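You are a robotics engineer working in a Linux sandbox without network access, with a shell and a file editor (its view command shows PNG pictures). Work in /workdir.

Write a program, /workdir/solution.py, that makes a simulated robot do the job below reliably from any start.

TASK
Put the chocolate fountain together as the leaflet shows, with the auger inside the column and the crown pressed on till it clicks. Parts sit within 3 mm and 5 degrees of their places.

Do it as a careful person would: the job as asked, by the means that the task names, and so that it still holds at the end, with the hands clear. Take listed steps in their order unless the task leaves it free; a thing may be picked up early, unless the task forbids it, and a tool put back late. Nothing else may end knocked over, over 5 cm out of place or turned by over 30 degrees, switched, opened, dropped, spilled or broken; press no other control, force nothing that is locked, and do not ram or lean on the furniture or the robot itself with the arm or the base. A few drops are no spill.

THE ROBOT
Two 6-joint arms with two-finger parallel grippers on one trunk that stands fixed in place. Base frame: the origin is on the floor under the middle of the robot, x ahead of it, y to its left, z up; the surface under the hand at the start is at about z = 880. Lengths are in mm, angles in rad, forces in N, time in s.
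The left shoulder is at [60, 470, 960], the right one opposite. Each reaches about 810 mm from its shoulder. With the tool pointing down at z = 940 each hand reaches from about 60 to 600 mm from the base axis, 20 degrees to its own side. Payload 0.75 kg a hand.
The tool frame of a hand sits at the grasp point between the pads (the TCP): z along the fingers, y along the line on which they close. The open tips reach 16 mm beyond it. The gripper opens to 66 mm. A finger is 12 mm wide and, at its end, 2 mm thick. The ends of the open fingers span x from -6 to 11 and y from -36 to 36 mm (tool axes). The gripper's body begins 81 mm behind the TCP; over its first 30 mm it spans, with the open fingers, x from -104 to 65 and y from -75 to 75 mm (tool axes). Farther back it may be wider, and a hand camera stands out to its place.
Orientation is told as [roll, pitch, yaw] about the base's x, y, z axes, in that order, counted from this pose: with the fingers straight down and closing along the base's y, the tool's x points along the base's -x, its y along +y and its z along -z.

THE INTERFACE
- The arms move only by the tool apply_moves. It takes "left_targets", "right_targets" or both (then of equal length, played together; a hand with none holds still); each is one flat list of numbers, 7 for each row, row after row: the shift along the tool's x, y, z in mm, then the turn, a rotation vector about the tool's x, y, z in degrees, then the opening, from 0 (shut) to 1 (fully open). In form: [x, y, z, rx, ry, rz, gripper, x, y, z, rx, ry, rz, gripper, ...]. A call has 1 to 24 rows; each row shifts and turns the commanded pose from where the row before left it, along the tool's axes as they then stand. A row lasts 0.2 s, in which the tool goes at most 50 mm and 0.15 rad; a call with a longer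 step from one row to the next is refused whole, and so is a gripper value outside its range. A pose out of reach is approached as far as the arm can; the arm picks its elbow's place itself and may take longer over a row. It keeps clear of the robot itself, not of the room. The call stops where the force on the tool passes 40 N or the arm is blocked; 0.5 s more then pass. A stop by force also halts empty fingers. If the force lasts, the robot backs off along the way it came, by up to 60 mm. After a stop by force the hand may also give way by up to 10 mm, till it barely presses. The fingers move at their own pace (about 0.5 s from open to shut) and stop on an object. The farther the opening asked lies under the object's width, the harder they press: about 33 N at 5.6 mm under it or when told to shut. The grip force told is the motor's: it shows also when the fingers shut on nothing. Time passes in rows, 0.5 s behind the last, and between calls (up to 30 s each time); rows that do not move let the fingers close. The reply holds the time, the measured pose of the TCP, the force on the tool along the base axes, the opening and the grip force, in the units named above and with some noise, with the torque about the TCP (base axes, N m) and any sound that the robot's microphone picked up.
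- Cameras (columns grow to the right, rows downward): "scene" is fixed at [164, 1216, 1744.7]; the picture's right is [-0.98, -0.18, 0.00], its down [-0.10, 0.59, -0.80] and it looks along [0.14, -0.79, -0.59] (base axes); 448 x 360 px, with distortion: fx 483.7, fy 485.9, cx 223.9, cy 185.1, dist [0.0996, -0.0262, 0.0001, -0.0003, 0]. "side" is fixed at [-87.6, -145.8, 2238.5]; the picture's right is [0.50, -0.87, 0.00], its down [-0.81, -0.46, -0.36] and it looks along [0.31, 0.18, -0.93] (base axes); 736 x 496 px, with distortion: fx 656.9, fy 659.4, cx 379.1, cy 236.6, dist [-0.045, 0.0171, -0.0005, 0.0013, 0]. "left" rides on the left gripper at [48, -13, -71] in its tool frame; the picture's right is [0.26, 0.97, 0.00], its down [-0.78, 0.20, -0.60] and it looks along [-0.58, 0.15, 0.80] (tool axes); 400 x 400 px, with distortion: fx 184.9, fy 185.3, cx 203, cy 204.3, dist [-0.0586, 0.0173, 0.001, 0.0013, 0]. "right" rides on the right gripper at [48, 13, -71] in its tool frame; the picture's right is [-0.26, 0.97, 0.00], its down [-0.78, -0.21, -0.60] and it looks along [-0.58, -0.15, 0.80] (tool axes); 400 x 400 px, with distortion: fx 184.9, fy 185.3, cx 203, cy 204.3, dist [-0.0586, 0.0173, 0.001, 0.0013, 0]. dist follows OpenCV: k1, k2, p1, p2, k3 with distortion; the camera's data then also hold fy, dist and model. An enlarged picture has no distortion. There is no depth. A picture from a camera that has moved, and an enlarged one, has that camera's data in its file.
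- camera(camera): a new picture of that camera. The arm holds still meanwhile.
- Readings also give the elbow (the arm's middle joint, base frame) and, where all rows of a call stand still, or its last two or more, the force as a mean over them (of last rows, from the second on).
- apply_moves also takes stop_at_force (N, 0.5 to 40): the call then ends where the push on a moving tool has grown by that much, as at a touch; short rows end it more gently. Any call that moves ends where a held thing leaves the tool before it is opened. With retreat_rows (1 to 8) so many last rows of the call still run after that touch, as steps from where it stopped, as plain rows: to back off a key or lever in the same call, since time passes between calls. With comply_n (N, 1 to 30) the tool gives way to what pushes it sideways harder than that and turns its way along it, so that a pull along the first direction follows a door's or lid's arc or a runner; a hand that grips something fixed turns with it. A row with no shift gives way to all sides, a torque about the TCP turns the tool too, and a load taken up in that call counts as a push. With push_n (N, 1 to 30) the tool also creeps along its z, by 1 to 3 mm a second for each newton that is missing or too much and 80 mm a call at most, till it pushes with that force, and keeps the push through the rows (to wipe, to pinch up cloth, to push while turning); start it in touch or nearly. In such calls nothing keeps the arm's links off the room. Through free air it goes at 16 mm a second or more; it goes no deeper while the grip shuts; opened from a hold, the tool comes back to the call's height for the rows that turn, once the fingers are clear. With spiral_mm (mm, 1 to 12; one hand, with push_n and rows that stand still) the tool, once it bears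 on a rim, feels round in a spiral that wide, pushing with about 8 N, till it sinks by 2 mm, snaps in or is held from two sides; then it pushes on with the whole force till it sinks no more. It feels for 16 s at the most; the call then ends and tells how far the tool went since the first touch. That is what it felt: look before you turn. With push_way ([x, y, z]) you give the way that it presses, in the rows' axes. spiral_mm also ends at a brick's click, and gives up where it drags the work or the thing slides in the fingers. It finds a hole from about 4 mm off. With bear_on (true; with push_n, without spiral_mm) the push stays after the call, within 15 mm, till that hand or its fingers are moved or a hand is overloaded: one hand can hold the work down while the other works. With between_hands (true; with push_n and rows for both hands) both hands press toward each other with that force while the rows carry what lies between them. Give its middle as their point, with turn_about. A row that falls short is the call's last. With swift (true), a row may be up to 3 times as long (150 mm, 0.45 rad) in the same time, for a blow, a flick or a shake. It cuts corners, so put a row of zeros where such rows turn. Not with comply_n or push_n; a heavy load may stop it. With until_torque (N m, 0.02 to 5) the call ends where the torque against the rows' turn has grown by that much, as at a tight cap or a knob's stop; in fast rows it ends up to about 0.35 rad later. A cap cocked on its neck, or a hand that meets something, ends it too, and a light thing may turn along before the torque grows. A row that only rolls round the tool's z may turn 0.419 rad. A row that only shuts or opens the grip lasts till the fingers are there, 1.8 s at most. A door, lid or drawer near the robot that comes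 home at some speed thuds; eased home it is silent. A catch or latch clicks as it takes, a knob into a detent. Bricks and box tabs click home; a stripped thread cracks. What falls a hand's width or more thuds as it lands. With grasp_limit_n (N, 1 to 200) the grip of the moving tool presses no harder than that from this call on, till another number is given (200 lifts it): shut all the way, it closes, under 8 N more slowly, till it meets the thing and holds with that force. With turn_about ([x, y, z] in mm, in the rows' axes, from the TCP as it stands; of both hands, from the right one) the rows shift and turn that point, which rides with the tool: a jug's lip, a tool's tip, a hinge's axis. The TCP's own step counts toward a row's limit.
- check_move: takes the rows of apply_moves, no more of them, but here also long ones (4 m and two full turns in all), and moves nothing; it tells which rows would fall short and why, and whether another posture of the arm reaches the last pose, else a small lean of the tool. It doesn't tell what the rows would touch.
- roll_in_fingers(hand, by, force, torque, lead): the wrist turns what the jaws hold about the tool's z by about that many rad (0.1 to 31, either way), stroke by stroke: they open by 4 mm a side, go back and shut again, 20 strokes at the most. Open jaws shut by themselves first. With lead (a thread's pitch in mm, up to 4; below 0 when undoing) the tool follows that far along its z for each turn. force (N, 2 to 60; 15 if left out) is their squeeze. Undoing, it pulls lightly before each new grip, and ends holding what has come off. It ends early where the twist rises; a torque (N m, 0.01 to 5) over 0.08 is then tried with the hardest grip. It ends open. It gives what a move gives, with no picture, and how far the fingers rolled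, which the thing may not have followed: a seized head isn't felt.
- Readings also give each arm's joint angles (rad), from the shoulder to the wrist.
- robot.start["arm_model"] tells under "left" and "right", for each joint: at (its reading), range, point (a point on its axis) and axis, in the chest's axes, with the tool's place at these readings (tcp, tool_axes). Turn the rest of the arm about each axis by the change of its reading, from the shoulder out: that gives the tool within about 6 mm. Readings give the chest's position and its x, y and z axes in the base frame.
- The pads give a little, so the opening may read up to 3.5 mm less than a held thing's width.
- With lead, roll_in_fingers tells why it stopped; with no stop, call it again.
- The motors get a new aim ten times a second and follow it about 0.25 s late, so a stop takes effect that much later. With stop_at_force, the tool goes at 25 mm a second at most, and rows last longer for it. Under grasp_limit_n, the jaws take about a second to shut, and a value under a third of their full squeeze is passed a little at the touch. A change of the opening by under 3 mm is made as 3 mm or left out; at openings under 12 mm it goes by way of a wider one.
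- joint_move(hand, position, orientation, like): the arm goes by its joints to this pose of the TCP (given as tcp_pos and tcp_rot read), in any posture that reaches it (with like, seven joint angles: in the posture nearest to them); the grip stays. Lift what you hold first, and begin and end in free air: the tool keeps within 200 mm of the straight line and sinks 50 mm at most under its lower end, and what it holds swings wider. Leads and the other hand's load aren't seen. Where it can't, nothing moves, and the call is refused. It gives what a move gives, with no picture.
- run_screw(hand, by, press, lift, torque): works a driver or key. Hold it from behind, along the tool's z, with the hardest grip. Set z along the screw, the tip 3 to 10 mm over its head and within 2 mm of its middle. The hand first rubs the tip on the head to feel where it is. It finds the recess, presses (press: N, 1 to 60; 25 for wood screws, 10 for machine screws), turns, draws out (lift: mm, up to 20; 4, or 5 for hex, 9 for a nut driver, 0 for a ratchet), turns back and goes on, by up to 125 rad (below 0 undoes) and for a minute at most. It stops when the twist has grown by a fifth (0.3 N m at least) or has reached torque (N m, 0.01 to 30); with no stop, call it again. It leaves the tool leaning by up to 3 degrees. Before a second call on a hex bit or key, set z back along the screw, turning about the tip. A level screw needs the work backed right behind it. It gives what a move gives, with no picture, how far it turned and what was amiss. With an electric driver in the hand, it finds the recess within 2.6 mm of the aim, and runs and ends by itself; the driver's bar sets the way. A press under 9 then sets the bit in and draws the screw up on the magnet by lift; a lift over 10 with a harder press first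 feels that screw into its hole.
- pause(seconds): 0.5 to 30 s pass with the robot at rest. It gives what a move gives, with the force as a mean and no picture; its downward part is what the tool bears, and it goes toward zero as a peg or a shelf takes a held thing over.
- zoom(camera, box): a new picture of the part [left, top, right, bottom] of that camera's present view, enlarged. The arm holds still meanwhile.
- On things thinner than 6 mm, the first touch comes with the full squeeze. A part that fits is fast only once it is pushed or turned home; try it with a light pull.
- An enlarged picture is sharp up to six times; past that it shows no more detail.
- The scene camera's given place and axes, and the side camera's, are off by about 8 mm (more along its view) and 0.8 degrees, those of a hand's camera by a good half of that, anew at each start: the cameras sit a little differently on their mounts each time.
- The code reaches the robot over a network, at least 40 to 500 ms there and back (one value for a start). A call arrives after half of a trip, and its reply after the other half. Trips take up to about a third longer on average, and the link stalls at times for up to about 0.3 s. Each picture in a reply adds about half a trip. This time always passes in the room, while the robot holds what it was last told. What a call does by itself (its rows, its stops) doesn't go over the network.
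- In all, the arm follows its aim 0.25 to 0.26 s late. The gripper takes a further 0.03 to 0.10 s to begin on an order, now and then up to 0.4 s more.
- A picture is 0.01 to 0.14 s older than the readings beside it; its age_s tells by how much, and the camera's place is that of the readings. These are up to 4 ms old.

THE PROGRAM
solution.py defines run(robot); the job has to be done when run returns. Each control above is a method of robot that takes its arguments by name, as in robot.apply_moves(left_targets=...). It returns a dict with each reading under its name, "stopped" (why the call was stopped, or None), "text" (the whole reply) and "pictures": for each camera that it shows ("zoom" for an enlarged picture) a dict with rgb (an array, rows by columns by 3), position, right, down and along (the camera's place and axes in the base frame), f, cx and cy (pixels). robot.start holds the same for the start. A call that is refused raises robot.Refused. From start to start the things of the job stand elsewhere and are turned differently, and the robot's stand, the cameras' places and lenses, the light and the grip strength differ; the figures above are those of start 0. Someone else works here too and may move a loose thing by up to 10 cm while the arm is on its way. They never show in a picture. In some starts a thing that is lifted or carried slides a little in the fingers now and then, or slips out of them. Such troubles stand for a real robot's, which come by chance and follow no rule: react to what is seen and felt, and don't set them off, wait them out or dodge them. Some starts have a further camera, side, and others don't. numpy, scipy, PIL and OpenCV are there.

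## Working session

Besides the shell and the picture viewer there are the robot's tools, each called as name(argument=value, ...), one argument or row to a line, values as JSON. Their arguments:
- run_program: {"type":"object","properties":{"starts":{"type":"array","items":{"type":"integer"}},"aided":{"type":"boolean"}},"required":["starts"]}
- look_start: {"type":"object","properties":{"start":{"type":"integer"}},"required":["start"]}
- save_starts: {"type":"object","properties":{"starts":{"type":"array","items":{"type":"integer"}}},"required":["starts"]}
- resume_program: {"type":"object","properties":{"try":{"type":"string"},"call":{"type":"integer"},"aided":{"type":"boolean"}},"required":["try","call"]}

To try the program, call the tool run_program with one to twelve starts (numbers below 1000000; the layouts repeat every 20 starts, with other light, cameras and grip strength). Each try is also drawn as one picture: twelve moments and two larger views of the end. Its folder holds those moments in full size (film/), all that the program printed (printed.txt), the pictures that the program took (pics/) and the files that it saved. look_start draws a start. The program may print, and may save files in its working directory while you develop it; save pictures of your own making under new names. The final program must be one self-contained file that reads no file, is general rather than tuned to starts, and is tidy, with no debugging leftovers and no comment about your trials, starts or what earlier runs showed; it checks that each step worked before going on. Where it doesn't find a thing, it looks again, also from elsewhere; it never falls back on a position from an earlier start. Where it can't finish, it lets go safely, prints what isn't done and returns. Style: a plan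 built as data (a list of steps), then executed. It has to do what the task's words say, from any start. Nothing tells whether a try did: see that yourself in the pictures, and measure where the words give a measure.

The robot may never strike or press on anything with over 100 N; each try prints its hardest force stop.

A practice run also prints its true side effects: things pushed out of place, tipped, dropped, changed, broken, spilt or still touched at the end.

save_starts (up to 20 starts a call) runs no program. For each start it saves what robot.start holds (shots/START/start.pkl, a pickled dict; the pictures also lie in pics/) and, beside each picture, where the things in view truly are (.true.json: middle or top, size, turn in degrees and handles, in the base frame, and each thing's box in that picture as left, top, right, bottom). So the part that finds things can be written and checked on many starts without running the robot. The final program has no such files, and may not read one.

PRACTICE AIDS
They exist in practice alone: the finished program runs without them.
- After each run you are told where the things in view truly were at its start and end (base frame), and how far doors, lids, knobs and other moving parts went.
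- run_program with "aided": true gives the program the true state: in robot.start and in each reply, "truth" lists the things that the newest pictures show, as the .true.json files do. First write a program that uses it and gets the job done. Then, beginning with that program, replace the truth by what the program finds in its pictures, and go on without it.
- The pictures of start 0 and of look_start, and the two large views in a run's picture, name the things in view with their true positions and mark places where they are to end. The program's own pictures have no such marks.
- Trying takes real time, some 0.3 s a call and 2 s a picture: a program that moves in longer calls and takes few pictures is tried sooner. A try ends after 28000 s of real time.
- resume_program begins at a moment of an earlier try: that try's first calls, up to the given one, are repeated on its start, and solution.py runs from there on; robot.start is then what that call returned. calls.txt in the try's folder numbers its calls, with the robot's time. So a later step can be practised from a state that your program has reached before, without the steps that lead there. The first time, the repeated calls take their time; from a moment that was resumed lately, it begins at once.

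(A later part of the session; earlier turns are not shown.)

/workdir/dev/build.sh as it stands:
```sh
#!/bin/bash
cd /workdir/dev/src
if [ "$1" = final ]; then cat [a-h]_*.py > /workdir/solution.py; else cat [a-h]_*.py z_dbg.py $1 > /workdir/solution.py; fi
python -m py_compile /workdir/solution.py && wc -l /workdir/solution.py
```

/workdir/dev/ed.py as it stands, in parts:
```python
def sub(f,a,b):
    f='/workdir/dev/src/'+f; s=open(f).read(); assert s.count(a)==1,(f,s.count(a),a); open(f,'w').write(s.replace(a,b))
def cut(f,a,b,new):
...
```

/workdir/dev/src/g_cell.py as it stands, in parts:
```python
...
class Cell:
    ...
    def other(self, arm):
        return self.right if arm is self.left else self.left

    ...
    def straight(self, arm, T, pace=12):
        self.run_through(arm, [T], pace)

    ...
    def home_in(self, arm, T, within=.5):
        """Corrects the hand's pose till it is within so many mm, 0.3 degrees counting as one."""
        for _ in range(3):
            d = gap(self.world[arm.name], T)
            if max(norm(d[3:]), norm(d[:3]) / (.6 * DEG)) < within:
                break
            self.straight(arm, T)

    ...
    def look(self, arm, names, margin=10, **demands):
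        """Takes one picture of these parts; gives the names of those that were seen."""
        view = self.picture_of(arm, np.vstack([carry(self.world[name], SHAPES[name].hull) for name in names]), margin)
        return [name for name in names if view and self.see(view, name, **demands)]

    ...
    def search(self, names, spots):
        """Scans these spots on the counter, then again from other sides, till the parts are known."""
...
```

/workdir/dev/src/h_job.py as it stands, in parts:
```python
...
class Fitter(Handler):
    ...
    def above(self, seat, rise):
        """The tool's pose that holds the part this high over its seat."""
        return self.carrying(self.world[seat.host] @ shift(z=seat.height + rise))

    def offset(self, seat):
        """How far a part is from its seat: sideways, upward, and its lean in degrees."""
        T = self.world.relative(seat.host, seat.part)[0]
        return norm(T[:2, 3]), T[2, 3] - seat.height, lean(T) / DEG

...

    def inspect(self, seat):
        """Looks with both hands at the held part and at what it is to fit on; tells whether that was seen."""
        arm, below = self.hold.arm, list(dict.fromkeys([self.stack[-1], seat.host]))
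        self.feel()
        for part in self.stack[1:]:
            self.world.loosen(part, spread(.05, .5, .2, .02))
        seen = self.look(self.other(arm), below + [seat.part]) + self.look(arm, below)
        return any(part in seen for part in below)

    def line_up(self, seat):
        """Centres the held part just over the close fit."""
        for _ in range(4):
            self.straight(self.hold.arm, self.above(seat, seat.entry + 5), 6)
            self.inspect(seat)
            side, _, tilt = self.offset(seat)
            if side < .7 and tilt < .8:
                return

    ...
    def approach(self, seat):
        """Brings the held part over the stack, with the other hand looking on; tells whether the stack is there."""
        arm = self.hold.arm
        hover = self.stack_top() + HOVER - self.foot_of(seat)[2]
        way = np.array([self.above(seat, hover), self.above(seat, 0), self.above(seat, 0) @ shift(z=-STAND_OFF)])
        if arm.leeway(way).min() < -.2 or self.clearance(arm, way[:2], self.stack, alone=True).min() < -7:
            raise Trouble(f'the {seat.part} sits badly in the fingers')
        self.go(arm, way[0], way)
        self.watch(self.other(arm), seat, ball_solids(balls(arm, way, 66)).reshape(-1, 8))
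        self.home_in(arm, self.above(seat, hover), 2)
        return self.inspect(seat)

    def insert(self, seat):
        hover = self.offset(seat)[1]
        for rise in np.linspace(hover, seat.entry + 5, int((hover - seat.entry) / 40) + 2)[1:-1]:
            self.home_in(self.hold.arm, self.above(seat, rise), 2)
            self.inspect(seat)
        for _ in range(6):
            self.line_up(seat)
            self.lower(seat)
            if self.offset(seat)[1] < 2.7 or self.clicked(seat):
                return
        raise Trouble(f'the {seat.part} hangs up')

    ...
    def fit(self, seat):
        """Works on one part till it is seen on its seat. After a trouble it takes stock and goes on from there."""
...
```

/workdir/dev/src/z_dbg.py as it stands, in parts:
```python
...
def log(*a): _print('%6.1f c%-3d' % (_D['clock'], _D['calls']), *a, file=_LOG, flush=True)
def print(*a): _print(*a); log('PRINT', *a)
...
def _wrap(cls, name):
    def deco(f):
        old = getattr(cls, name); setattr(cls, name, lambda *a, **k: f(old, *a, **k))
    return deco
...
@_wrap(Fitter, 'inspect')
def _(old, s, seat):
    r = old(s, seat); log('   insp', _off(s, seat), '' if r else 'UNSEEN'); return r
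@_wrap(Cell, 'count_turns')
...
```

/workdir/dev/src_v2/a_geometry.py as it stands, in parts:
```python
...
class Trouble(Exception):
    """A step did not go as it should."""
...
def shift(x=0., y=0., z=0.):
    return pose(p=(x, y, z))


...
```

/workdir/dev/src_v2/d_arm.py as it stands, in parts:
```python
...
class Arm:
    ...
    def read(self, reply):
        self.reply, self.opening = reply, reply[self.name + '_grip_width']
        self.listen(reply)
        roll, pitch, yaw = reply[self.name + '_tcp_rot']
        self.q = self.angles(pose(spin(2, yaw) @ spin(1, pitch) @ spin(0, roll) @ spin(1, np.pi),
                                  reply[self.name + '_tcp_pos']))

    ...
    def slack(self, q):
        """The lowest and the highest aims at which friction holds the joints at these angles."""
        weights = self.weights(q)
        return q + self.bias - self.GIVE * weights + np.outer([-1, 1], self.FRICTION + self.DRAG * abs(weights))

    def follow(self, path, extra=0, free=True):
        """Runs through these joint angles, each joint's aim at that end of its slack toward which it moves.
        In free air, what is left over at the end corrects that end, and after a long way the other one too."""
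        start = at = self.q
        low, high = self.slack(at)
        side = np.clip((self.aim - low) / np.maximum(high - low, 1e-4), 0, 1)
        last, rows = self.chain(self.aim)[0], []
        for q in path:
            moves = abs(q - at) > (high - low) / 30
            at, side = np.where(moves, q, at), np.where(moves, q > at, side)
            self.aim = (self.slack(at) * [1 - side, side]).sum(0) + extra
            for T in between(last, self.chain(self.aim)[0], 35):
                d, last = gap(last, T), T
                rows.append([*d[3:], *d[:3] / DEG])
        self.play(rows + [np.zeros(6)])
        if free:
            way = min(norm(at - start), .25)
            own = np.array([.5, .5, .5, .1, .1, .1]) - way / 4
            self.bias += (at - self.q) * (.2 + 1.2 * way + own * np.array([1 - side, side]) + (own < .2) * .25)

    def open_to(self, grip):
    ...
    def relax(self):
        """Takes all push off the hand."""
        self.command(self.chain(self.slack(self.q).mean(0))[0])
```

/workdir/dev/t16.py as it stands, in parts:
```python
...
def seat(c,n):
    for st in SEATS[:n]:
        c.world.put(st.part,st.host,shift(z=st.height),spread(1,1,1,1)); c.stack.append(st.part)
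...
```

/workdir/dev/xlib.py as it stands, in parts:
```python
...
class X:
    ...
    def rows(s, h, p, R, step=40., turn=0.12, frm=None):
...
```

```bash
cd /workdir/runs; awk '$1>478 && $1<530' 020_start212/log.txt | cut -c1-200 | grep -v "joints allow" | head -70; echo ....; awk '$1>628 && $1<760' 020_start212/log.txt | cut -c1-170 | grep -v "joints allow" | grep -v " move " | head -60
```

```text
 481.2 c344   move r 1 to [ 268. -215.  972.] off [-0.3 -1.   0.3] 0.2deg bias [-1 -5  0  2 -8 -6] F [0.6, 0.6, -3.9] w 47.7
 481.2 c344 FAULT base belief [ 25.21 -20.72   0.  ]
 481.2 c345   see#195 r medium tier box 278 ok 0.76 n91 d [-0.1  0.1] [ 0.2 -0.6  0.1] chi 0 err [-4.4 -2.9  1.6] lean 0.2/0
 485.8 c346   move l 1 to [ 330.  440. 1230.] off [-0.1 -0.5 -0.5] 0.5deg bias [ -4  -9   0  -3 -10  -6] F [-0.7, 0.0, -2.0] w 65.9
 493.8 c348   move r 2 to [ 410.   72. 1180.] off [ 2.   2.  -4.2] 0.7deg bias [-4 -6 -5 -8 -2 -3] F [-6.1, -6.2, -4.4] w 47.7
 497.5 c349   move l 1 to [ 319.  180. 1127.] off [-1.7  1.6  1.6] 0.2deg bias [  0  -8   4   5 -11  -7] F [0.8, -0.4, 3.1] w 65.9
 498.8 c350   move r 1 to [ 410.   72. 1180.] off [-1.  -0.2 -1. ] 0.0deg bias [ -5  -7  -2  -7  -5 -11] F [5.6, 8.9, 3.5] w 47.7
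 498.8 c351   see#196 r medium tier box 277 ok 0.73 n91 d [ 0.4 -0.8] [ 0.   0.1 -1.5] chi 2 err [-4.5 -3.8  1.1] lean 0.8/1
 498.8 c352   see#197 l large tier box 213 NO 0.23 n128 d [ 0.1 -0.3] [-2.4 -0.9 -1.9] chi 11 err [ 20.6 -23.2   0.4] lean 0.1/0
 498.8 c352   see#198 l column box 213 ok 0.43 n234 d [-0.2 -0.4] [-0.9 -0.3  0.5] chi 2 err [ 21.4 -23.2   0.9] lean 0.1/0
 498.8 c352   see#199 l medium tier box 213 ok 0.68 n89 d [ 0.1 -0.1] [ 0.6  0.5 -0.2] chi 1 err [-4.5 -3.5  0.8] lean 0.9/1
 498.8 c353   see#200 r large tier box 268 NO None d [0. 0.] [0. 0. 0.] chi 0 err [ 20.2 -23.4   0.3] lean 0.1/0
 498.8 c353   see#201 r column box 268 NO None d [0. 0.] [0. 0. 0.] chi 0 err [ 21.2 -23.4   0.8] lean 0.1/0
 498.8 c353    insp [ -0.63  -0.01 107.72] lean 0.8 
 502.9 c354   move r 1 to [ 410.   72. 1146.] off [-2.1  0.2 10.6] 1.7deg bias [-4 -6  8 -2 -3 -7] F [1.9, 4.3, 4.4] w 47.7
 504.3 c355   move r 1 to [ 410.   72. 1146.] off [-2.1  0.5 10.3] 1.4deg bias [-5 -7 10  5 -2 -3] F [2.2, 2.0, 10.4] w 47.7
 505.8 c356   move r 1 to [ 410.   72. 1146.] off [-1.7  0.5  9.6] 1.4deg bias [-6 -8 12 12 -1  0] F [-0.2, 2.2, 12.0] w 47.7
 505.8 c357   see#202 r medium tier box 277 ok 0.77 n91 d [0.8 0. ] [-0.2  0.4  0.5] chi 1 err [-4.2 -3.4  0.8] lean 1.9/2
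 505.8 c358   see#203 l large tier box 195 NO 0.23 n129 d [ 0.2 -0.2] [-1.  -0.6 -0.5] chi 4 err [ 20.2 -23.4   0.3] lean 0.1/0
 505.8 c358   see#204 l column box 195 NO 0.22 n155 d [-0.2 -0.5] [-0.3  0.7 -1.1] chi 8 err [ 21.2 -23.5   0.8] lean 0.1/0
 505.8 c358   see#205 l medium tier box 195 ok 0.86 n63 d [-0.1 -0.3] [0.2 0.2 0.3] chi 1 err [-4.2 -3.2  1.1] lean 2.0/2
 505.8 c359   see#206 r large tier box 277 NO None d [0. 0.] [0. 0. 0.] chi 0 err [ 20.2 -23.4   0.3] lean 0.1/0
 505.8 c359   see#207 r column box 277 NO None d [0. 0.] [0. 0. 0.] chi 0 err [ 21.1 -23.5   0.8] lean 0.1/0
 505.8 c359    insp [-2.85  1.08 85.92] lean 2.0 UNSEEN
 511.0 c360   move r 1 to [ 410.   72. 1113.] off [-2.9 -1.5 39.1] 4.4deg bias [-7 -8 26 41 12 28] F [-4.4, -6.0, 17.9] w 48.3
 511.0 c361   see#208 r medium tier box 277 ok 0.75 n93 d [1.7 2.8] [-1.   0.8  1.5] chi 16 err [-4.  -3.5  1.5] lean 3.3/4
 511.0 c361 SLID medium tier [-0.76  0.95 -1.71] 3.0deg
 511.0 c362   see#209 l large tier box 194 NO 0.23 n129 d [ 0.1 -0.2] [-0.7 -0.6 -0.4] chi 2 err [ 20.2 -23.4   0.3] lean 0.0/0
 511.0 c362   see#210 l column box 194 NO 0.23 n156 d [-0.3 -0.4] [-0.5  0.3 -0.5] chi 3 err [ 21.2 -23.4   0.8] lean 0.0/0
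 511.0 c362   see#211 l medium tier box 194 ok 0.74 n86 d [0.4 0.5] [ 0.   0.3 -0.2] chi 2 err [-4.2 -3.4  1.3] lean 3.4/4
 511.0 c363   see#212 r large tier box 289 NO None d [0. 0.] [0. 0. 0.] chi 0 err [ 20.1 -23.5   0.3] lean 0.1/0
 511.0 c363   see#213 r column box 289 NO 0.25 n32 d [ 0.7 -0.2] [ 0.1 -0.8 -0.6] chi 5 err [ 21.1 -23.5   0.8] lean 0.1/0
 511.0 c363    insp [-3.94 -0.07 84.17] lean 3.3 UNSEEN
 516.2 c364   move r 1 to [ 410.   72. 1112.] off [-2.6  2.2 40.5] 5.6deg bias [ -8 -10  37  66  24  56] F [1.2, 3.1, 37.1] w 48.3
 516.2 c365   see#214 r medium tier box 281 NO 0.48 n91 d [-1.1 -0.8] [-1.  -0.4  1.4] chi 7 err [-3.5 -2.7  0.3] lean 5.7/3
 516.2 c366   see#215 r medium tier box 301 ok 0.79 n52 d [0. 0.] [-0.  0.  0.] chi 0 err [-4.  -3.   0.5] lean 2.7/3
 516.2 c366 PICKOUT medium tier True
 516.2 c366 SLID medium tier [ 0.74  0.55 -1.89] 5.2deg
 516.2 c367   see#216 l large tier box 195 NO 0.27 n130 d [ 0.1 -0.2] [-0.9 -0.  -0.2] chi 1 err [ 20.1 -24.5   0.3] lean 0.1/1
 516.2 c367   see#217 l column box 195 NO 0.33 n156 d [-0.1 -0.2] [-0.4  0.1 -0.2] chi 1 err [ 20.1 -24.5   0.8] lean 0.1/1
 516.2 c367   see#218 l medium tier box 195 ok 0.75 n86 d [-0.1 -0.2] [0.  0.  0.2] chi 0 err [-3.9 -3.   0.7] lean 2.7/3
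 516.2 c368   see#219 r large tier box 318 NO None d [0. 0.] [0. 0. 0.] chi 0 err [ 20.1 -24.4   0.3] lean 0.1/1
 516.2 c368   see#220 r column box 318 ok 0.43 n48 d [0.8 0.5] [ 1.7 -1.6 -0.4] chi 11 err [ 20.4 -26.5   0.7] lean 0.3/1
 516.2 c368    insp [-7.24  5.27 84.77] lean 2.5 
 522.8 c369   move r 1 to [ 409.   69. 1111.] off [-9.  -2.5 42.2] 4.8deg bias [-18 -15  86  91  28  64] F [6.1, 13.1, 36.9] w 48.4
 522.8 c370   see#221 r medium tier box 287 ok 0.71 n52 d [0.1 1.4] [-0.4  0.2  0.3] chi 3 err [-4.2 -2.7  1.3] lean 3.9/3
 522.8 c371   see#222 l large tier box 194 NO 0.22 n129 d [ 0.  -0.1] [-0.6 -0.5 -0.3] chi 1 err [ 21.4 -24.3  -0.8] lean 0.3/2
 522.8 c371   see#223 l column box 194 NO 0.28 n158 d [ 0.5 -0.5] [-0.3 -0.2 -0.3] chi 4 err [ 22.4 -23.4  -0.3] lean 0.3/2
 522.8 c371   see#224 l medium tier box 194 ok 0.82 n79 d [-0.3  0.4] [-0.6  0.  -0.4] chi 2 err [-4.4 -3.1  0.9] lean 3.6/3
 522.8 c372   see#225 r large tier box 342 NO None d [0. 0.] [0. 0. 0.] chi 0 err [ 21.4 -24.3  -0.8] lean 0.3/2
 522.8 c372   see#226 r column box 342 NO 0.37 n51 d [0.9 0.5] [ 0.8 -0.9 -0.6] chi 10 err [ 22.4 -23.5  -0.3] lean 0.3/2
 522.8 c372    insp [-8.33 -2.75 85.84] lean 3.3 UNSEEN
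 527.0 c373 TEXT stopped in row 6 (right hand): the force on the tool passed its limit at 40 N (the readings are from after the stop); the commanded pose is now the measured one stops so far: 1, the h
 527.0 c373 TROUBLE the right arm stopped: stopped in row 6 (right hand): the force on the tool passed its limit at 40 N (the readings are from after the stop); the commanded pose is now the measured 
 527.0 c373   move r 1 to [ 409.   69. 1111.] off [-10.   -1.3  42.1] 4.1deg bias [-18 -15  86  91  28  64] F [-0.4, 0.4, 1.9] w 48.3
 527.0 c373 PRINT Taking stock: the right arm stopped: stopped in row 6 (right hand): the force on the tool passed its limit at 40 N (the readings are from after the stop); the commanded pose is now t
....
 629.6 c429 TEXT None stops so far: 1, the hardest at 40 N
 629.6 c430   see#249 r large tier box 198 ok 0.70 n102 d [-0.1 -0.1] [-1.5  1.4  0.6] chi 2 err [-3.  -3.9  0.5] lean 0.2/0
 629.6 c430   see#250 r column box 198 ok 0.52 n234 d [-0.  -0.3] [-0.3  0.2 -0.2] chi 1 err [-3.2 -4.2  1. ] lean 0.2/0
 629.6 c430   see#251 r auger box 198 NO 0.92 n24 d [0.2 0.3] [ 0.6 -0.2 -0.1] chi 1 err [-4.2 -2.8  1. ] lean 0.1/0
 629.6 c430   see#252 r basin box 198 NO 0.36 n76 d [-0.1 -0.1] [ 0.4 -0.2 -0.1] chi 1 err [-4.5 -2.4  1.6] lean 0.1/0
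 629.6 c430   see#253 r base box 198 NO None d [0. 0.] [0. 0. 0.] chi 0 err [-3.8 -2.9  1.2] lean 0.0/0
 629.6 c430 FOUNTAIN [386.16  97.06 881.21]
 629.6 c430 BROUGHT medium tier [  18.3  -197.11 -146.21] lean 0.2 from base [ -20.03 -198.39] truth [371.0, -98.0, 902.0]
 629.6 c430 HOLD medium tier right (28.5, 48.6, 36) cost 11 dip 32 yaws 71 60 None at [ 366.07 -101.33  886.4 ]
 635.2 c431 TEXT None stops so far: 1, the hardest at 40 N
 635.2 c432   see#254 r medium tier box 140 NO None d [0. 0.] [0. 0. 0.] chi 0 err [-4.9 -3.3  1.4] lean 0.0/0
 635.2 c432 TROUBLE the medium tier is not where it was
 635.2 c432 PRINT Taking stock: the medium tier is not where it was.
 639.7 c434 TEXT None stops so far: 1, the hardest at 40 N
 639.7 c434   cmd [ 303.92 -104.02  942.22] [293.3, -73.2, 990.8] [0.185, -1.22, 1.255] [-2.8, -2.3, 1.2] 65.7 None
 641.1 c435 TEXT None stops so far: 1, the hardest at 40 N
 644.2 c436 TEXT None stops so far: 1, the hardest at 40 N
 647.6 c437 TEXT None stops so far: 1, the hardest at 40 N
 647.6 c439   see#255 r medium tier box 82 NO 0.31 n180 d [-0.   0.1] [ 1.7 -0.1 -2.3] chi 1 err [ 135.8 -171.5   -0.8] lean 0.0/0
 647.6 c439    cand medium tier [ 507. -269.] False 
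 647.6 c440   see#256 r medium tier box 66 NO 0.21 n166 d [0.  0.2] [ 1.1 -3.4 -2.3] chi 1 err [ 284.9 -231.1   -0.8] lean 0.0/0
 647.6 c440    cand medium tier [ 656. -329.] False 
 647.6 c441   see#257 r medium tier box 66 NO 0.30 n156 d [-0. -0.] [ 0.4 15.4  0.5] chi 2 err [477.  -64.1  -0.8] lean 0.0/0
 647.6 c441    cand medium tier [ 848. -162.] False 
 647.6 c443   see#258 r medium tier box 82 NO 0.27 n180 d [ 0.1 -0.1] [ 2.  -1.2  3.8] chi 2 err [ 134.1 -170.1   -0.8] lean 0.0/0
 647.6 c443    cand medium tier [ 505. -268.] False 
 647.6 c444   see#259 r medium tier box 66 NO 0.20 n166 d [0.  0.2] [ 2.1 -3.1 -2.2] chi 1 err [ 283.5 -231.8   -0.8] lean 0.0/0
 647.6 c444    cand medium tier [ 654. -330.] False 
 647.6 c445   see#260 r medium tier box 66 NO 0.19 n161 d [-0.  -0.1] [ 8.3 -7.1  1.7] chi 1 err [ 340.1 -347.2   -0.8] lean 0.0/0
 647.6 c445    cand medium tier [ 711. -445.] False 
 647.6 c447   see#261 r medium tier box 66 NO 0.30 n156 d [ 0.  -0.1] [-1.3 16.3  1.6] chi 2 err [475.7 -66.1  -0.8] lean 0.0/0
 647.6 c447    cand medium tier [ 847. -164.] False 
 647.6 c448   see#262 r medium tier box 66 NO 0.28 n166 d [0.1 0.1] [ 0.3 -0.4 -0.2] chi 0 err [265.6 -93.5  -0.8] lean 0.0/0
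 647.6 c448    cand medium tier [ 637. -192.] False 
 647.6 c449   see#263 r medium tier box 66 NO 0.27 n151 d [ 0.1 -0.1] [38.3 37.6  7.4] chi 26 err [491.4 131.   -0.8] lean 0.0/0
 647.6 c449    cand medium tier [862.  33.] False 
 656.9 c450 TEXT None stops so far: 1, the hardest at 40 N
 659.1 c451 TEXT None stops so far: 1, the hardest at 40 N
 659.1 c454   see#264 l medium tier box 66 ok 0.86 n121 d [-0. -0.] [ 4.3 -5.3  2.1] chi 1 err [-10.5  -3.1   0.5] lean 0.0/0
 659.1 c454    cand medium tier [356. -95.] True TRUE
 659.1 c454 HOLD medium tier right (28.5, 48.6, 36) cost 13 dip 32 yaws 72 53 None at [ 360.49 -101.07  885.54]
 666.6 c455 TEXT None stops so far: 1, the hardest at 40 N
 668.0 c456 TEXT None stops so far: 1, the hardest at 40 N
 668.0 c457   see#265 r medium tier box 92 NO None d [0. 0.] [0. 0. 0.] chi 0 err [-10.5  -3.1   0.5] lean 0.0/0
 668.0 c457 TROUBLE the medium tier is not where it was
 668.0 c457 PRINT Taking stock: the medium tier is not where it was.
 673.5 c459 TEXT None stops so far: 1, the hardest at 40 N
 673.5 c459   cmd [249.11 -60.92 940.74] [244.8, -32.9, 993.6] [-0.091, -1.106, 1.742] [-2.9, -2.8, -0.5] 65.7 None
 674.9 c460 TEXT None stops so far: 1, the hardest at 40 N
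 678.3 c461 TEXT None stops so far: 1, the hardest at 40 N
 680.3 c462 TEXT None stops so far: 1, the hardest at 40 N
 685.0 c463 TEXT None stops so far: 1, the hardest at 40 N
 685.0 c465   see#266 r medium tier box 87 ok 0.76 n182 d [-0.  -0.1] [-1.   0.2  1.2] chi 0 err [-4.2 -3.6 -0. ] lean 0.0/0
 685.0 c465    cand medium tier [ 368. -102.] True TRUE
 685.0 c465 HOLD medium tier right (28.5, 48.6, 36) cost 15 dip 32 yaws 71 60 None at [ 366.78 -101.56  884.96]
 689.7 c466 TEXT None stops so far: 1, the hardest at 40 N
 689.7 c467   see#267 r medium tier box 201 ok 0.68 n125 d [-0.   0.1] [-0.6  0.5  0.9] chi 0 err [-4.7 -3.1  0.7] lean 0.0/0
 692.9 c468 TEXT None stops so far: 1, the hardest at 40 N
 695.1 c469 TEXT None stops so far: 1, the hardest at 40 N
 697.3 c470 TEXT None stops so far: 1, the hardest at 40 N
```

```bash
cd /workdir/runs; cat > ../dev/t27.py <<'E'
import re,glob,numpy as np,pickle,collections
B=[];OFF=[]
ins=[]
for d in sorted(glob.glob('01[89]_*')):
    L=open(d+'/log.txt').read().split('\n')
    for i,l in enumerate(L):
        m=re.search(r'move (\w) (\d+) to \[(.*?)\] off \[(.*?)\] (\S+)deg bias \[(.*?)\] F \[(.*?)\]',l)
        if m:
            b=np.array(m[6].split(),float);o=np.array(m[4].split(),float);B.append(b);OFF.append((np.linalg.norm(o),o[2],d,l[:150]))
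B=np.array(B);print('bias min',B.min(0),'max',B.max(0),'p',np.percentile(B,[.5,99.5],axis=0))
OFF.sort(key=lambda x:-x[1]);print(len(OFF))
for o in OFF[:14]:print(o[2],o[3])
OFF.sort(key=lambda x:-x[0]);print()
for o in OFF[:8]:print(o[2],o[3])
# support of the stack at the first inspect of each approach
res=collections.defaultdict(list)
for d in sorted(glob.glob('01[89]_*')):
    L=open(d+'/log.txt').read().split('\n');first=False;buf=[]
    for l in L:
        if 'HOLD' in l: first=True; part=re.search(r'HOLD (.*?) (left|right)',l)[1]
        if ' move ' in l: buf=[]
        m=re.search(r'see#\d+ (\w) (.*?) box \d+ (ok|NO) (\S+) n(\d+)',l)
        if m and m[2]!=part_ if (part_:=locals().get('part')) else False: buf.append((float(m[4]),int(m[5]),m[2],m[1]))
        if 'insp' in l and first:
            first=False; res[part].append(max([b[0] for b in buf if b[1]>=40],default=0))
for p in res: print(p,np.sort(res[p]))
E
python ../dev/t27.py
```

```text
bias min [-24. -29. -21. -28. -39. -23.] max [31. 14. 14. 15. 35. 21.] p [[-10. -18. -15. -20. -20. -18.]
 [ 18.   8.   8.   6.  20.  12.]]
4467
018_start104   48.1 c32    move l 1 to [ 330.  440. 1230.] off [-2.2  0.8 13.2] 2.1deg bias [ -9 -24   0  13   2  20] F [0.3, -0.5, -3.1] w 66.0
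019_start118  271.9 c252   move r 1 to [ 436.   -4. 1144.] off [ 0.7 -0.1  9.9] 0.9deg bias [ 2  2 -4 -2 -3 -4] F [2.1, 2.9, -0.4] w 54.7
018_start106  235.0 c180   move l 4 to [ 489.    2. 1259.] off [-0.8  4.3  8.8] 0.9deg bias [ -6  -5 -10 -20  13   4] F [-6.1, 6.2, -7.8] w 40.0
018_start110  453.5 c313   move r 1 to [ 355. -210.  911.] off [1.1 1.1 8.3] 1.3deg bias [ 2 -2  2  1 -4  0] F [-5.2, -3.8, 12.4] w 42.0
018_start108  488.0 c346   move r 1 to [397. -93. 910.] off [1.8 1.6 8. ] 1.1deg bias [ 0  1 -5 -7  0  0] F [-1.4, -2.3, 8.6] w 42.0
019_start128  507.4 c361   move r 1 to [ 387. -135.  910.] off [1.9 2.9 7.9] 1.0deg bias [ 3 -5 -3 -5  4  0] F [-2.2, -2.3, 7.0] w 41.6
019_start146  146.4 c150   move l 2 to [342. 190. 991.] off [2.  0.1 7.7] 1.1deg bias [-1 -2  6 -2  4  2] F [0.6, -0.8, 1.5] w 51.0
019_start146  212.6 c212   move l 1 to [ 641.   15. 1012.] off [ 0.6 -0.3  7.4] 1.1deg bias [  1  -1  -2 -10  -9 -10] F [2.1, -1.6, 4.4] w 39.8
019_start117  408.0 c383   move r 1 to [ 488.   53. 1151.] off [ 1.  -1.4  7.2] 0.6deg bias [  0  -1   4   1 -11 -14] F [-1.9, -2.8, -3.5] w 41.8
019_start118   42.1 c32    move l 1 to [ 330.  440. 1230.] off [ 0.9 -0.8  6.9] 1.1deg bias [-4 -8 -4  2 -5  5] F [0.1, -0.7, -2.9] w 66.1
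018_start106  308.6 c269   move l 1 to [ 451.   55. 1112.] off [-0.1  0.8  6.8] 1.0deg bias [ 1  0 -4 -9  7 -4] F [4.6, -4.3, -0.1] w 62.9
019_start128  463.2 c332   move l 1 to [ 490.  153. 1062.] off [ 0.5 -0.5  6.8] 1.1deg bias [  0  -4  -6 -12  -4  -4] F [0.3, -0.9, 6.5] w 48.4
019_start139  472.3 c356   move r 1 to [ 437.   95. 1177.] off [0.4 0.3 6.8] 1.0deg bias [ 5  1 -9 -8 13  2] F [6.9, 10.4, 4.7] w 42.2
018_start107  454.0 c317   move r 1 to [ 426. -373.  963.] off [2.7 0.4 6.6] 1.1deg bias [ 5  2  2 -3  9  1] F [0.4, 0.6, 1.7] w 65.9

019_start112  359.5 c336   move r 2 to [ 385.   91. 1177.] off [ -15.8 -269.7 -131.6] 32.5deg bias [-2 -4 -4 -3 -2 -2] F [-1.0, -2.0, -2.0] w 0.0
018_start104   48.1 c32    move l 1 to [ 330.  440. 1230.] off [-2.2  0.8 13.2] 2.1deg bias [ -9 -24   0  13   2  20] F [0.3, -0.5, -3.1] w 66.0
018_start106  224.5 c177   move l 1 to [ 639.   16. 1049.] off [ -0.9  -1.3 -12.9] 1.3deg bias [  1  -1 -14 -28   5   0] F [-5.6, 3.6, -2.5] w 40.0
018_start108  392.7 c279   move l 1 to [370. -73. 940.] off [-11.3  -5.6  -1. ] 1.1deg bias [ 10   0   0  -3 -12  -9] F [-2.4, 5.9, 1.2] w 65.9
019_start117  317.0 c304   move r 1 to [ 354. -252.  937.] off [-5.  -8.4 -6.6] 1.5deg bias [ -7  -7  -2  -3   0 -14] F [-1.7, -1.8, 3.0] w 66.1
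019_start118  271.9 c252   move r 1 to [ 436.   -4. 1144.] off [ 0.7 -0.1  9.9] 0.9deg bias [ 2  2 -4 -2 -3 -4] F [2.1, 2.9, -0.4] w 54.7
018_start106  235.0 c180   move l 4 to [ 489.    2. 1259.] off [-0.8  4.3  8.8] 0.9deg bias [ -6  -5 -10 -20  13   4] F [-6.1, 6.2, -7.8] w 40.0
019_start128  477.5 c341   move r 1 to [ 449. -183.  961.] off [-7.1  5.1  0.7] 1.4deg bias [-1 -9  1 -1  7 -3] F [-0.1, 0.6, 2.4] w 66.0
basin [0.64 0.64 0.65 0.66 0.67 0.67 0.68 0.68 0.68 0.68 0.68 0.69 0.69 0.7
 0.7  0.7  0.71 0.71 0.71 0.72 0.73 0.73 0.75 0.75]
auger [0.66 0.67 0.68 0.68 0.7  0.71 0.72 0.73 0.73 0.74 0.74 0.76 0.78 0.78
 0.78 0.78 0.79 0.79 0.79 0.79 0.8  0.8  0.81 0.82]
column [0.59 0.6  0.61 0.61 0.62 0.63 0.63 0.63 0.64 0.64 0.64 0.65 0.65 0.65
 0.65 0.65 0.66 0.66 0.67 0.67 0.67 0.69 0.72 0.72]
large tier [0.59 0.59 0.61 0.61 0.63 0.64 0.64 0.64 0.64 0.65 0.65 0.66 0.67 0.67
 0.67 0.68 0.7  0.72 0.72 0.73 0.75 0.75 0.76 0.78]
medium tier [0.57 0.63 0.67 0.67 0.68 0.7  0.72 0.72 0.72 0.73 0.74 0.74 0.75 0.75
 0.76 0.76 0.76 0.79 0.8  0.82 0.82 0.84 0.84 0.85]
small tier [0.6  0.62 0.64 0.69 0.69 0.72 0.73 0.74 0.74 0.74 0.74 0.75 0.75 0.76
 0.77 0.79 0.79 0.79 0.79 0.8  0.82 0.83 0.85 0.86]
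crown [0.66 0.7  0.7  0.71 0.73 0.73 0.74 0.74 0.75 0.76 0.76 0.76 0.77 0.77
 0.77 0.77 0.77 0.78 0.78 0.79 0.79 0.81 0.81 0.81]
```

```bash
cd /workdir/runs; ls | cut -c1-3 | uniq -c | tr '\n' ' '; echo; for d in 0*; do [ -f $d/log.txt ] && grep -H -E "TEXT stopped|SLID" $d/log.txt | grep -v "^020" | cut -c1-200; done | head -50
```

```text
      1 002       1 003       1 004       1 005       3 006       3 007       2 008       3 009       2 010       2 011       1 012       1 013       1 014       4 015       6 016       8 017      12 018      12 019       6 020 
011_start15/log.txt: 109.5 c80  TEXT stopped in row 6 (left hand): the held thing left the tool; the commanded pose is now the measured one left joints allow a turn about the tool's z of: [3.142, -2.9
015_start0/log.txt: 289.6 c224 TEXT stopped in row 7 (left hand): the held thing left the tool; the commanded pose is now the measured one left joints allow a turn about the tool's z of: [4.189, -1.74
015_start0/log.txt: 498.9 c377 TEXT stopped in row 8 (right hand): the held thing left the tool; the commanded pose is now the measured one right joints allow a turn about the tool's z of: [1.396, -4.
015_start15/log.txt: 310.1 c215 SLID large tier [ 4.45 -0.29  2.75] 1.2deg
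015_start15/log.txt: 321.4 c226 SLID large tier [3.46 0.06 2.19] 2.3deg
016_start25/log.txt: 135.7 c90  SLID basin [ 4.05 -0.33  5.92] 0.6deg
016_start26/log.txt: 151.9 c123 SLID auger [ 2.81 -0.32  1.53] 0.4deg
016_start26/log.txt: 394.7 c333 SLID small tier [3.85 0.08 3.84] 0.7deg
016_start30/log.txt: 215.7 c193 SLID column [11.46 -0.02  5.83] 0.1deg
016_start36/log.txt: 303.5 c203 TEXT stopped in row 8 (left hand): the held thing left the tool; the commanded pose is now the measured one stopped in row 8 (left hand): the held thing left the tool; 
016_start36/log.txt: 308.2 c208 SLID column [ 6.83 -1.92  4.85] 5.4deg
017_start43/log.txt: 523.5 c434 SLID crown [ 0.39  2.45 -0.77] 0.3deg
017_start47/log.txt: 372.5 c354 SLID small tier [ 4.78 -0.21  3.44] 1.1deg
017_start51/log.txt: 150.9 c124 SLID basin [ 1.44 -0.08  2.32] 0.3deg
017_start51/log.txt: 397.8 c361 SLID medium tier [ 1.02 -0.07  1.9 ] 2.1deg
017_start57/log.txt:  97.8 c92  TEXT stopped in row 8 (left hand): the held thing left the tool; the commanded pose is now the measured one stopped in row 8 (left hand): the held thing left the tool; 
017_start59/log.txt: 169.7 c155 SLID column [39.06 -0.79 14.46] 2.0deg
017_start59/log.txt: 194.2 c173 SLID column [3.86 1.21 1.13] 0.6deg
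017_start59/log.txt: 250.1 c225 TEXT stopped in row 8 (left hand): the held thing left the tool; the commanded pose is now the measured one stopped in row 8 (left hand): the held thing left the tool; 
018_start100/log.txt: 388.9 c302 SLID medium tier [-0.51  2.52 -0.7 ] 0.4deg
018_start102/log.txt: 120.9 c94  SLID basin [2.19 0.1  4.79] 0.7deg
018_start103/log.txt: 392.1 c379 SLID crown [ 0.26 -0.21  2.46] 3.8deg
018_start106/log.txt: 202.6 c162 SLID auger [ 1.58 -0.19 -1.92] 2.6deg
018_start108/log.txt: 136.4 c107 SLID basin [ 5.79  3.59 43.69] 2.1deg
018_start110/log.txt: 118.2 c79  SLID basin [1.51 0.07 2.35] 0.4deg
019_start112/log.txt: 359.5 c336 TEXT stopped in row 9 (right hand): the held thing left the tool; the commanded pose is now the measured one heard: thud | stopped in row 9 (right hand): the held thin
019_start115/log.txt: 195.4 c177 SLID column [31.91  0.77 12.59] 0.6deg
019_start116/log.txt: 448.2 c421 SLID crown [-2.78 -0.79 -0.05] 0.8deg
019_start117/log.txt: 480.6 c456 SLID crown [ 1.92 -0.22  4.07] 3.9deg
019_start146/log.txt: 108.6 c94  SLID basin [3.03 0.   4.56] 0.1deg
019_start146/log.txt: 191.1 c192 SLID column [13.32 -0.51  4.62] 0.8deg
019_start146/log.txt: 194.1 c195 SLID column [ 3.86 -0.12  1.21] 0.6deg
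```

```bash
cd /workdir/runs; for p in "011_start15 80" "015_start0 224" "015_start0 377" "016_start36 203" "017_start57 92" "017_start59 225" "019_start112 336"; do set -- $p; echo "== $1 $2"; awk -v c=$2 '{n=substr($2,2)+0} n>=c-8 && n<=c+40' $1/log.txt | grep -E "HOLD| move |SLID|TEXT stopped|TRUE|PICKOUT" | cut -c1-125 | sed -E 's/bias \[[^]]*\]//' | head -7; done; sed -n 1,12p 019_start112/printed.txt | cut -c1-300
```

```text
== 011_start15 80
  93.1 c72  HOLD basin left Grip(height=13, width=49, dip=62) cost 10 dip 66 yaws -28 -55 None
  99.4 c73    move l 1 to [331. 326. 969.] off [ 0.8 -0.8  0.7] 0.5deg  F [0.8, -1.3, 2.6] w 66.1
 102.1 c75    move l 1 to [343. 319. 937.] off [ 0.1  0.6 -0. ] 0.2deg  F [0.2, 0.1, 1.4] w 66.1
 104.8 c77    move l 1 to [355. 313. 907.] off [ 0.2 -0.3  0.2] 0.4deg  F [0.7, 0.9, 2.6] w 66.1
 109.5 c80  TEXT stopped in row 6 (left hand): the held thing left the tool; the commanded pose is now the measured one left 
 109.5 c80    move l 1 to [356. 312. 957.] off [-1.7 -1.  -6.4] 0.4deg  F [0.5, -0.8, -0.3] w 0.0
== 015_start0 224
 280.2 c217   move l 1 to [372. -45. 948.] off [ 0.1  1.8 -0.4] 0.5deg  F [-3.6, 5.9, -0.2] w 6
 281.4 c218   move l 1 to [372. -45. 948.] off [0.9 0.1 0.2] 0.3deg  F [-2.9, 6.0, 0.3] w 65.8
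 283.9 c220   move l 1 to [395. -52. 924.] off [-0.5 -0.7 -0.1] 0.2deg  F [-2.7, 5.3, -0.2] w 65.8
 285.5 c222   move l 1 to [395. -52. 924.] off [ 0.5 -0.  -0.6] 0.3deg  F [2.5, -8.4, -0.6] w 65.8
 289.6 c224 TEXT stopped in row 7 (left hand): the held thing left the tool; the commanded pose is now the measured one left 
 289.6 c224   move l 1 to [396. -52. 975.] off [-0.2 -0.6 -4.5] 0.5deg  F [-1.7, 3.3, -1.5] w 0.0
 292.5 c226   move l 1 to [395. -52. 970.] off [0. 0. 0.] 0.1deg  F [-1.3, 3.3, -0.2] w 0.0
== 015_start0 377
 489.8 c370   move r 1 to [ 390. -206.  941.] off [-1.2 -1.3 -1.3] 0.6deg  F [-2.8, -2.7, 0.8] w 66.0
 491.0 c371   move r 1 to [ 390. -206.  941.] off [ 1.3 -1.5 -0.7] 0.4deg  F [-1.9, -2.9, 1.0] w 66.0
 492.1 c372   move r 1 to [ 390. -206.  941.] off [ 0.6 -0.5 -0.5] 0.4deg  F [1.1, 2.2, -1.0] w 66.0
 494.6 c374   move r 1 to [ 417. -202.  920.] off [-0.7 -0.1  0.3] 0.1deg  F [-2.0, -3.0, 1.9] w 66.0
 498.9 c377 TEXT stopped in row 8 (right hand): the held thing left the tool; the commanded pose is now the measured one righ
 498.9 c377   move r 1 to [ 417. -202.  970.] off [ 0.7  0.3 -0.9] 0.2deg  F [-0.6, 0.6, -2.8] w 0.0
 501.8 c379   move r 1 to [ 418. -202.  969.] off [0. 0. 0.] 0.0deg  F [0.3, -0.4, 0.4] w 0.0
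== 016_start36 203
 286.6 c195 HOLD column left (75, 47.4, 25) cost 7 dip 25 yaws -46 -56 None at [525.58 337.47 884.84]
 292.6 c196   move l 2 to [477. 387. 996.] off [-1.  -1.4  1.2] 0.4deg  F [-4.0, -1.2, -0.4] w 66.0
 295.5 c198   move l 1 to [498. 365. 982.] off [0.  0.2 0.6] 0.2deg  F [-3.4, 0.5, 0.2] w 66.0
 298.4 c200   move l 1 to [520. 343. 968.] off [-0.5  0.2 -0.5] 0.4deg  F [-4.1, 0.1, 0.7] w 66.0
 303.5 c203 TEXT stopped in row 8 (left hand): the held thing left the tool; the commanded pose is now the measured one stopp
 303.5 c203   move l 1 to [ 521.  342. 1018.] off [ 0.2  0.4 -2.5] 0.5deg  F [0.6, 0.4, -0.4] w 36.4
 306.9 c205   move l 1 to [ 522.  342. 1016.] off [-0.1 -0.  -0.2] 0.0deg  F [1.1, 0.6, -0.2] w 36.4
== 017_start57 92
  89.3 c84    move l 1 to [411. 372. 937.] off [ 0.3 -0.4  0.5] 0.2deg  F [0.9, -0.7, 1.8] w 65.9
  91.3 c86    move l 1 to [426. 368. 907.] off [-0.1  1.  -0.5] 0.3deg  F [-3.6, 0.8, 1.1] w 65.9
  92.5 c88    move l 1 to [426. 368. 907.] off [ 0.1  2.8 -0.5] 0.4deg  F [-4.1, 3.6, -0.4] w 65.9
  93.4 c89    move l 1 to [426. 368. 907.] off [ 0.6  0.8 -0.3] 0.4deg  F [-4.0, 2.4, -0.3] w 65.9
  94.4 c90    move l 1 to [426. 368. 907.] off [ 0.5 -1.5 -0.3] 0.4deg  F [3.4, -1.3, 0.2] w 65.9
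  97.8 c92  TEXT stopped in row 8 (left hand): the held thing left the tool; the commanded pose is now the measured one stopp
  97.8 c92    move l 1 to [426. 366. 956.] off [ 0.5 -0.4 -0.7] 0.1deg  F [1.0, -0.5, -2.3] w 0.0
== 017_start59 225
 242.1 c218   move l 2 to [389. -76. 972.] off [-5.7 -3.6 -2.2] 0.5deg  F [-3.4, 9.0, -0.6] w 65.9
 244.1 c220   move l 1 to [412. -84. 948.] off [ 0.8  0.1 -0.1] 0.3deg  F [-4.8, 9.3, -0.3] w 65.9
 246.0 c222   move l 1 to [435. -93. 924.] off [-0.7 -0.1 -0.1] 0.4deg  F [-5.3, 9.5, 0.0] w 65.9
 250.1 c225 TEXT stopped in row 8 (left hand): the held thing left the tool; the commanded pose is now the measured one stopp
 250.1 c225   move l 1 to [435. -94. 974.] off [ 1.   0.4 -0.3] 0.3deg  F [3.6, -5.4, 1.7] w 0.0
 257.0 c229   move l 1 to [ 389.  -74. 1029.] off [-0.5  0.3 -4.7] 0.5deg  F [4.2, -10.2, 2.3] 
 263.9 c231   move l 2 to [ 330.  440. 1230.] off [-6.1  1.6  1.4] 0.5deg  F [2.3, -0.3, 2.7] w
== 019_start112 336
 349.7 c328   move r 1 to [ 389. -257.  919.] off [ 0.  -0.6 -1.1] 0.3deg  F [-2.6, -1.9, 2.1] w 65.8
 350.9 c330   move r 1 to [ 389. -257.  919.] off [0.3 0.4 1.4] 0.4deg  F [0.9, -1.3, -2.8] w 65.8
 351.9 c331   move r 1 to [ 389. -257.  919.] off [0.4 1.5 1.9] 0.5deg  F [2.4, 3.6, -1.4] w 65.8
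 352.9 c332   move r 1 to [ 389. -257.  919.] off [0.4 1.1 0.6] 0.5deg  F [2.3, 3.0, -0.5] w 65.8
 356.5 c334   move r 1 to [ 389. -256.  970.] off [-0.4 -0.6 -1.6] 0.4deg  F [-0.2, 0.7, -3.0] w 41.5
 359.5 c336 TEXT stopped in row 9 (right hand): the held thing left the tool; the commanded pose is now the measured one hear
 359.5 c336   move r 2 to [ 385.   91. 1177.] off [ -15.8 -269.7 -131.6] 32.5deg  F [-1.0, -2.0, -2.0
Taking stock: the right arm stopped: stopped in row 9 (right hand): the held thing left the tool; the commanded pose is now the measured one.
The fountain is put together.
cpu 34 calls 448 pics 205 clock 502
```

```bash
cd /workdir/dev; cat ed.py; cat > /tmp/e.py <<'E'
import sys; sys.path.insert(0,'/workdir/dev')
from ed import *
import os; os.chdir('/workdir/dev/src')
sub('d_arm.py', """            self.bias += (at - self.q) * (.2 + 1.2 * way + own * np.array([1 - side, side]) + (own < .2) * .25)
""", """            gain = .2 + 1.2 * way + own * np.array([1 - side, side]) + (own < .2) * .25
            self.bias = np.clip(self.bias + gain * (at - self.q), -.035, .035)
""")
sub('h_job.py', """    def inspect(self, seat):
""", """    def inspect(self, seat, **demands):
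""")
sub('h_job.py', """        seen = self.look(self.other(arm), below + [seat.part]) + self.look(arm, below)
""", """        seen = self.look(self.other(arm), below + [seat.part], **demands) + self.look(arm, below, **demands)
""")
sub('h_job.py', """    def line_up(self, seat):
        \"\"\"Centres the held part just over the close fit.\"\"\"
        for _ in range(4):
            self.straight(self.hold.arm, self.above(seat, seat.entry + 5), 6)
            self.inspect(seat)
""", """    def check_down(self, seat, rise):
        if self.offset(seat)[1] > rise:
            raise Trouble(f'the {seat.part} meets something on its way down')

    def line_up(self, seat):
        \"\"\"Centres the held part just over the close fit.\"\"\"
        for _ in range(4):
            self.straight(self.hold.arm, self.above(seat, seat.entry + 5), 6)
            self.check_down(seat, seat.entry + 19)
            self.inspect(seat)
""")
sub('h_job.py', """        return self.inspect(seat)

    def insert""", """        return self.inspect(seat, least=.5)

    def insert""")
sub('h_job.py', """            self.home_in(self.hold.arm, self.above(seat, rise), 2)
            self.inspect(seat)
""", """            self.home_in(self.hold.arm, self.above(seat, rise), 2)
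            self.check_down(seat, rise + 7)
            self.inspect(seat)
""")
sub('z_dbg.py', """def _(old, s, seat):
    r = old(s, seat); log('   insp'""", """def _(old, s, seat, **k):
    r = old(s, seat, **k); log('   insp'""")
E
python /tmp/e.py; grep -n "check_down" src/h_job.py
```

```text
def sub(f,a,b):
    f='/workdir/dev/src/'+f; s=open(f).read(); assert s.count(a)==1,(f,s.count(a),a); open(f,'w').write(s.replace(a,b))
def cut(f,a,b,new):
    f='/workdir/dev/src/'+f; s=open(f).read(); i=s.index(a); j=s.index(b,i) if b else len(s); open(f,'w').write(s[:i]+new+s[j:])
234:    def check_down(self, seat, rise):
242:            self.check_down(seat, seat.entry + 19)
276:            self.check_down(seat, rise + 7)
```

```bash
cd /workdir/dev; cat > src/x_fault.py <<'E'


_F = dict(done=set(), slip=None)
@_wrap(Handler, 'lift')
def _(old, s, rise):
    name, arm = s.hold.part, s.hold.arm
    rng = _F.setdefault('rng', np.random.default_rng(int(abs(s.robot.start['left_tcp_pos'][0]) * 10)))
    first = name not in _F['done']; _F['done'].add(name)
    old(s, rise)
    if first and name == 'medium tier':
        a = rng.uniform(0, 7); d = rng.uniform(15, 40) * np.array([np.cos(a), np.sin(a), 0]); log('FAULT base belief', d)
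        s.world.rest['base'] = shift(*d) @ s.world.rest['base']; s.site = s.site + d
    if first and name in ('basin', 'large tier', 'small tier', 'crown') and rng.random() < .5:
        _F['slip'] = (arm, int(rng.integers(5, 11)), name)
@_wrap(Arm, 'play')
def _(old, s, rows, **k):
    if _F['slip'] and _F['slip'][0] is s and len(rows) > _F['slip'][1] + 2:
        n, name = _F['slip'][1:]; _F['slip'] = None
        old(s, rows[:n], **k); s.grip = 1; old(s, [np.zeros(6)] * 3); s.grip = 0; old(s, [np.zeros(6)] * 4)
        log('FAULT slip', name, s.reply[s.name + '_tcp_pos'])
        s.aim = s.slack(s.q).mean(0); s.relax(); raise Trouble('injected slip')
    old(s, rows, **k)
E
./build.sh x_fault.py
```

```text
1510 /workdir/solution.py
```

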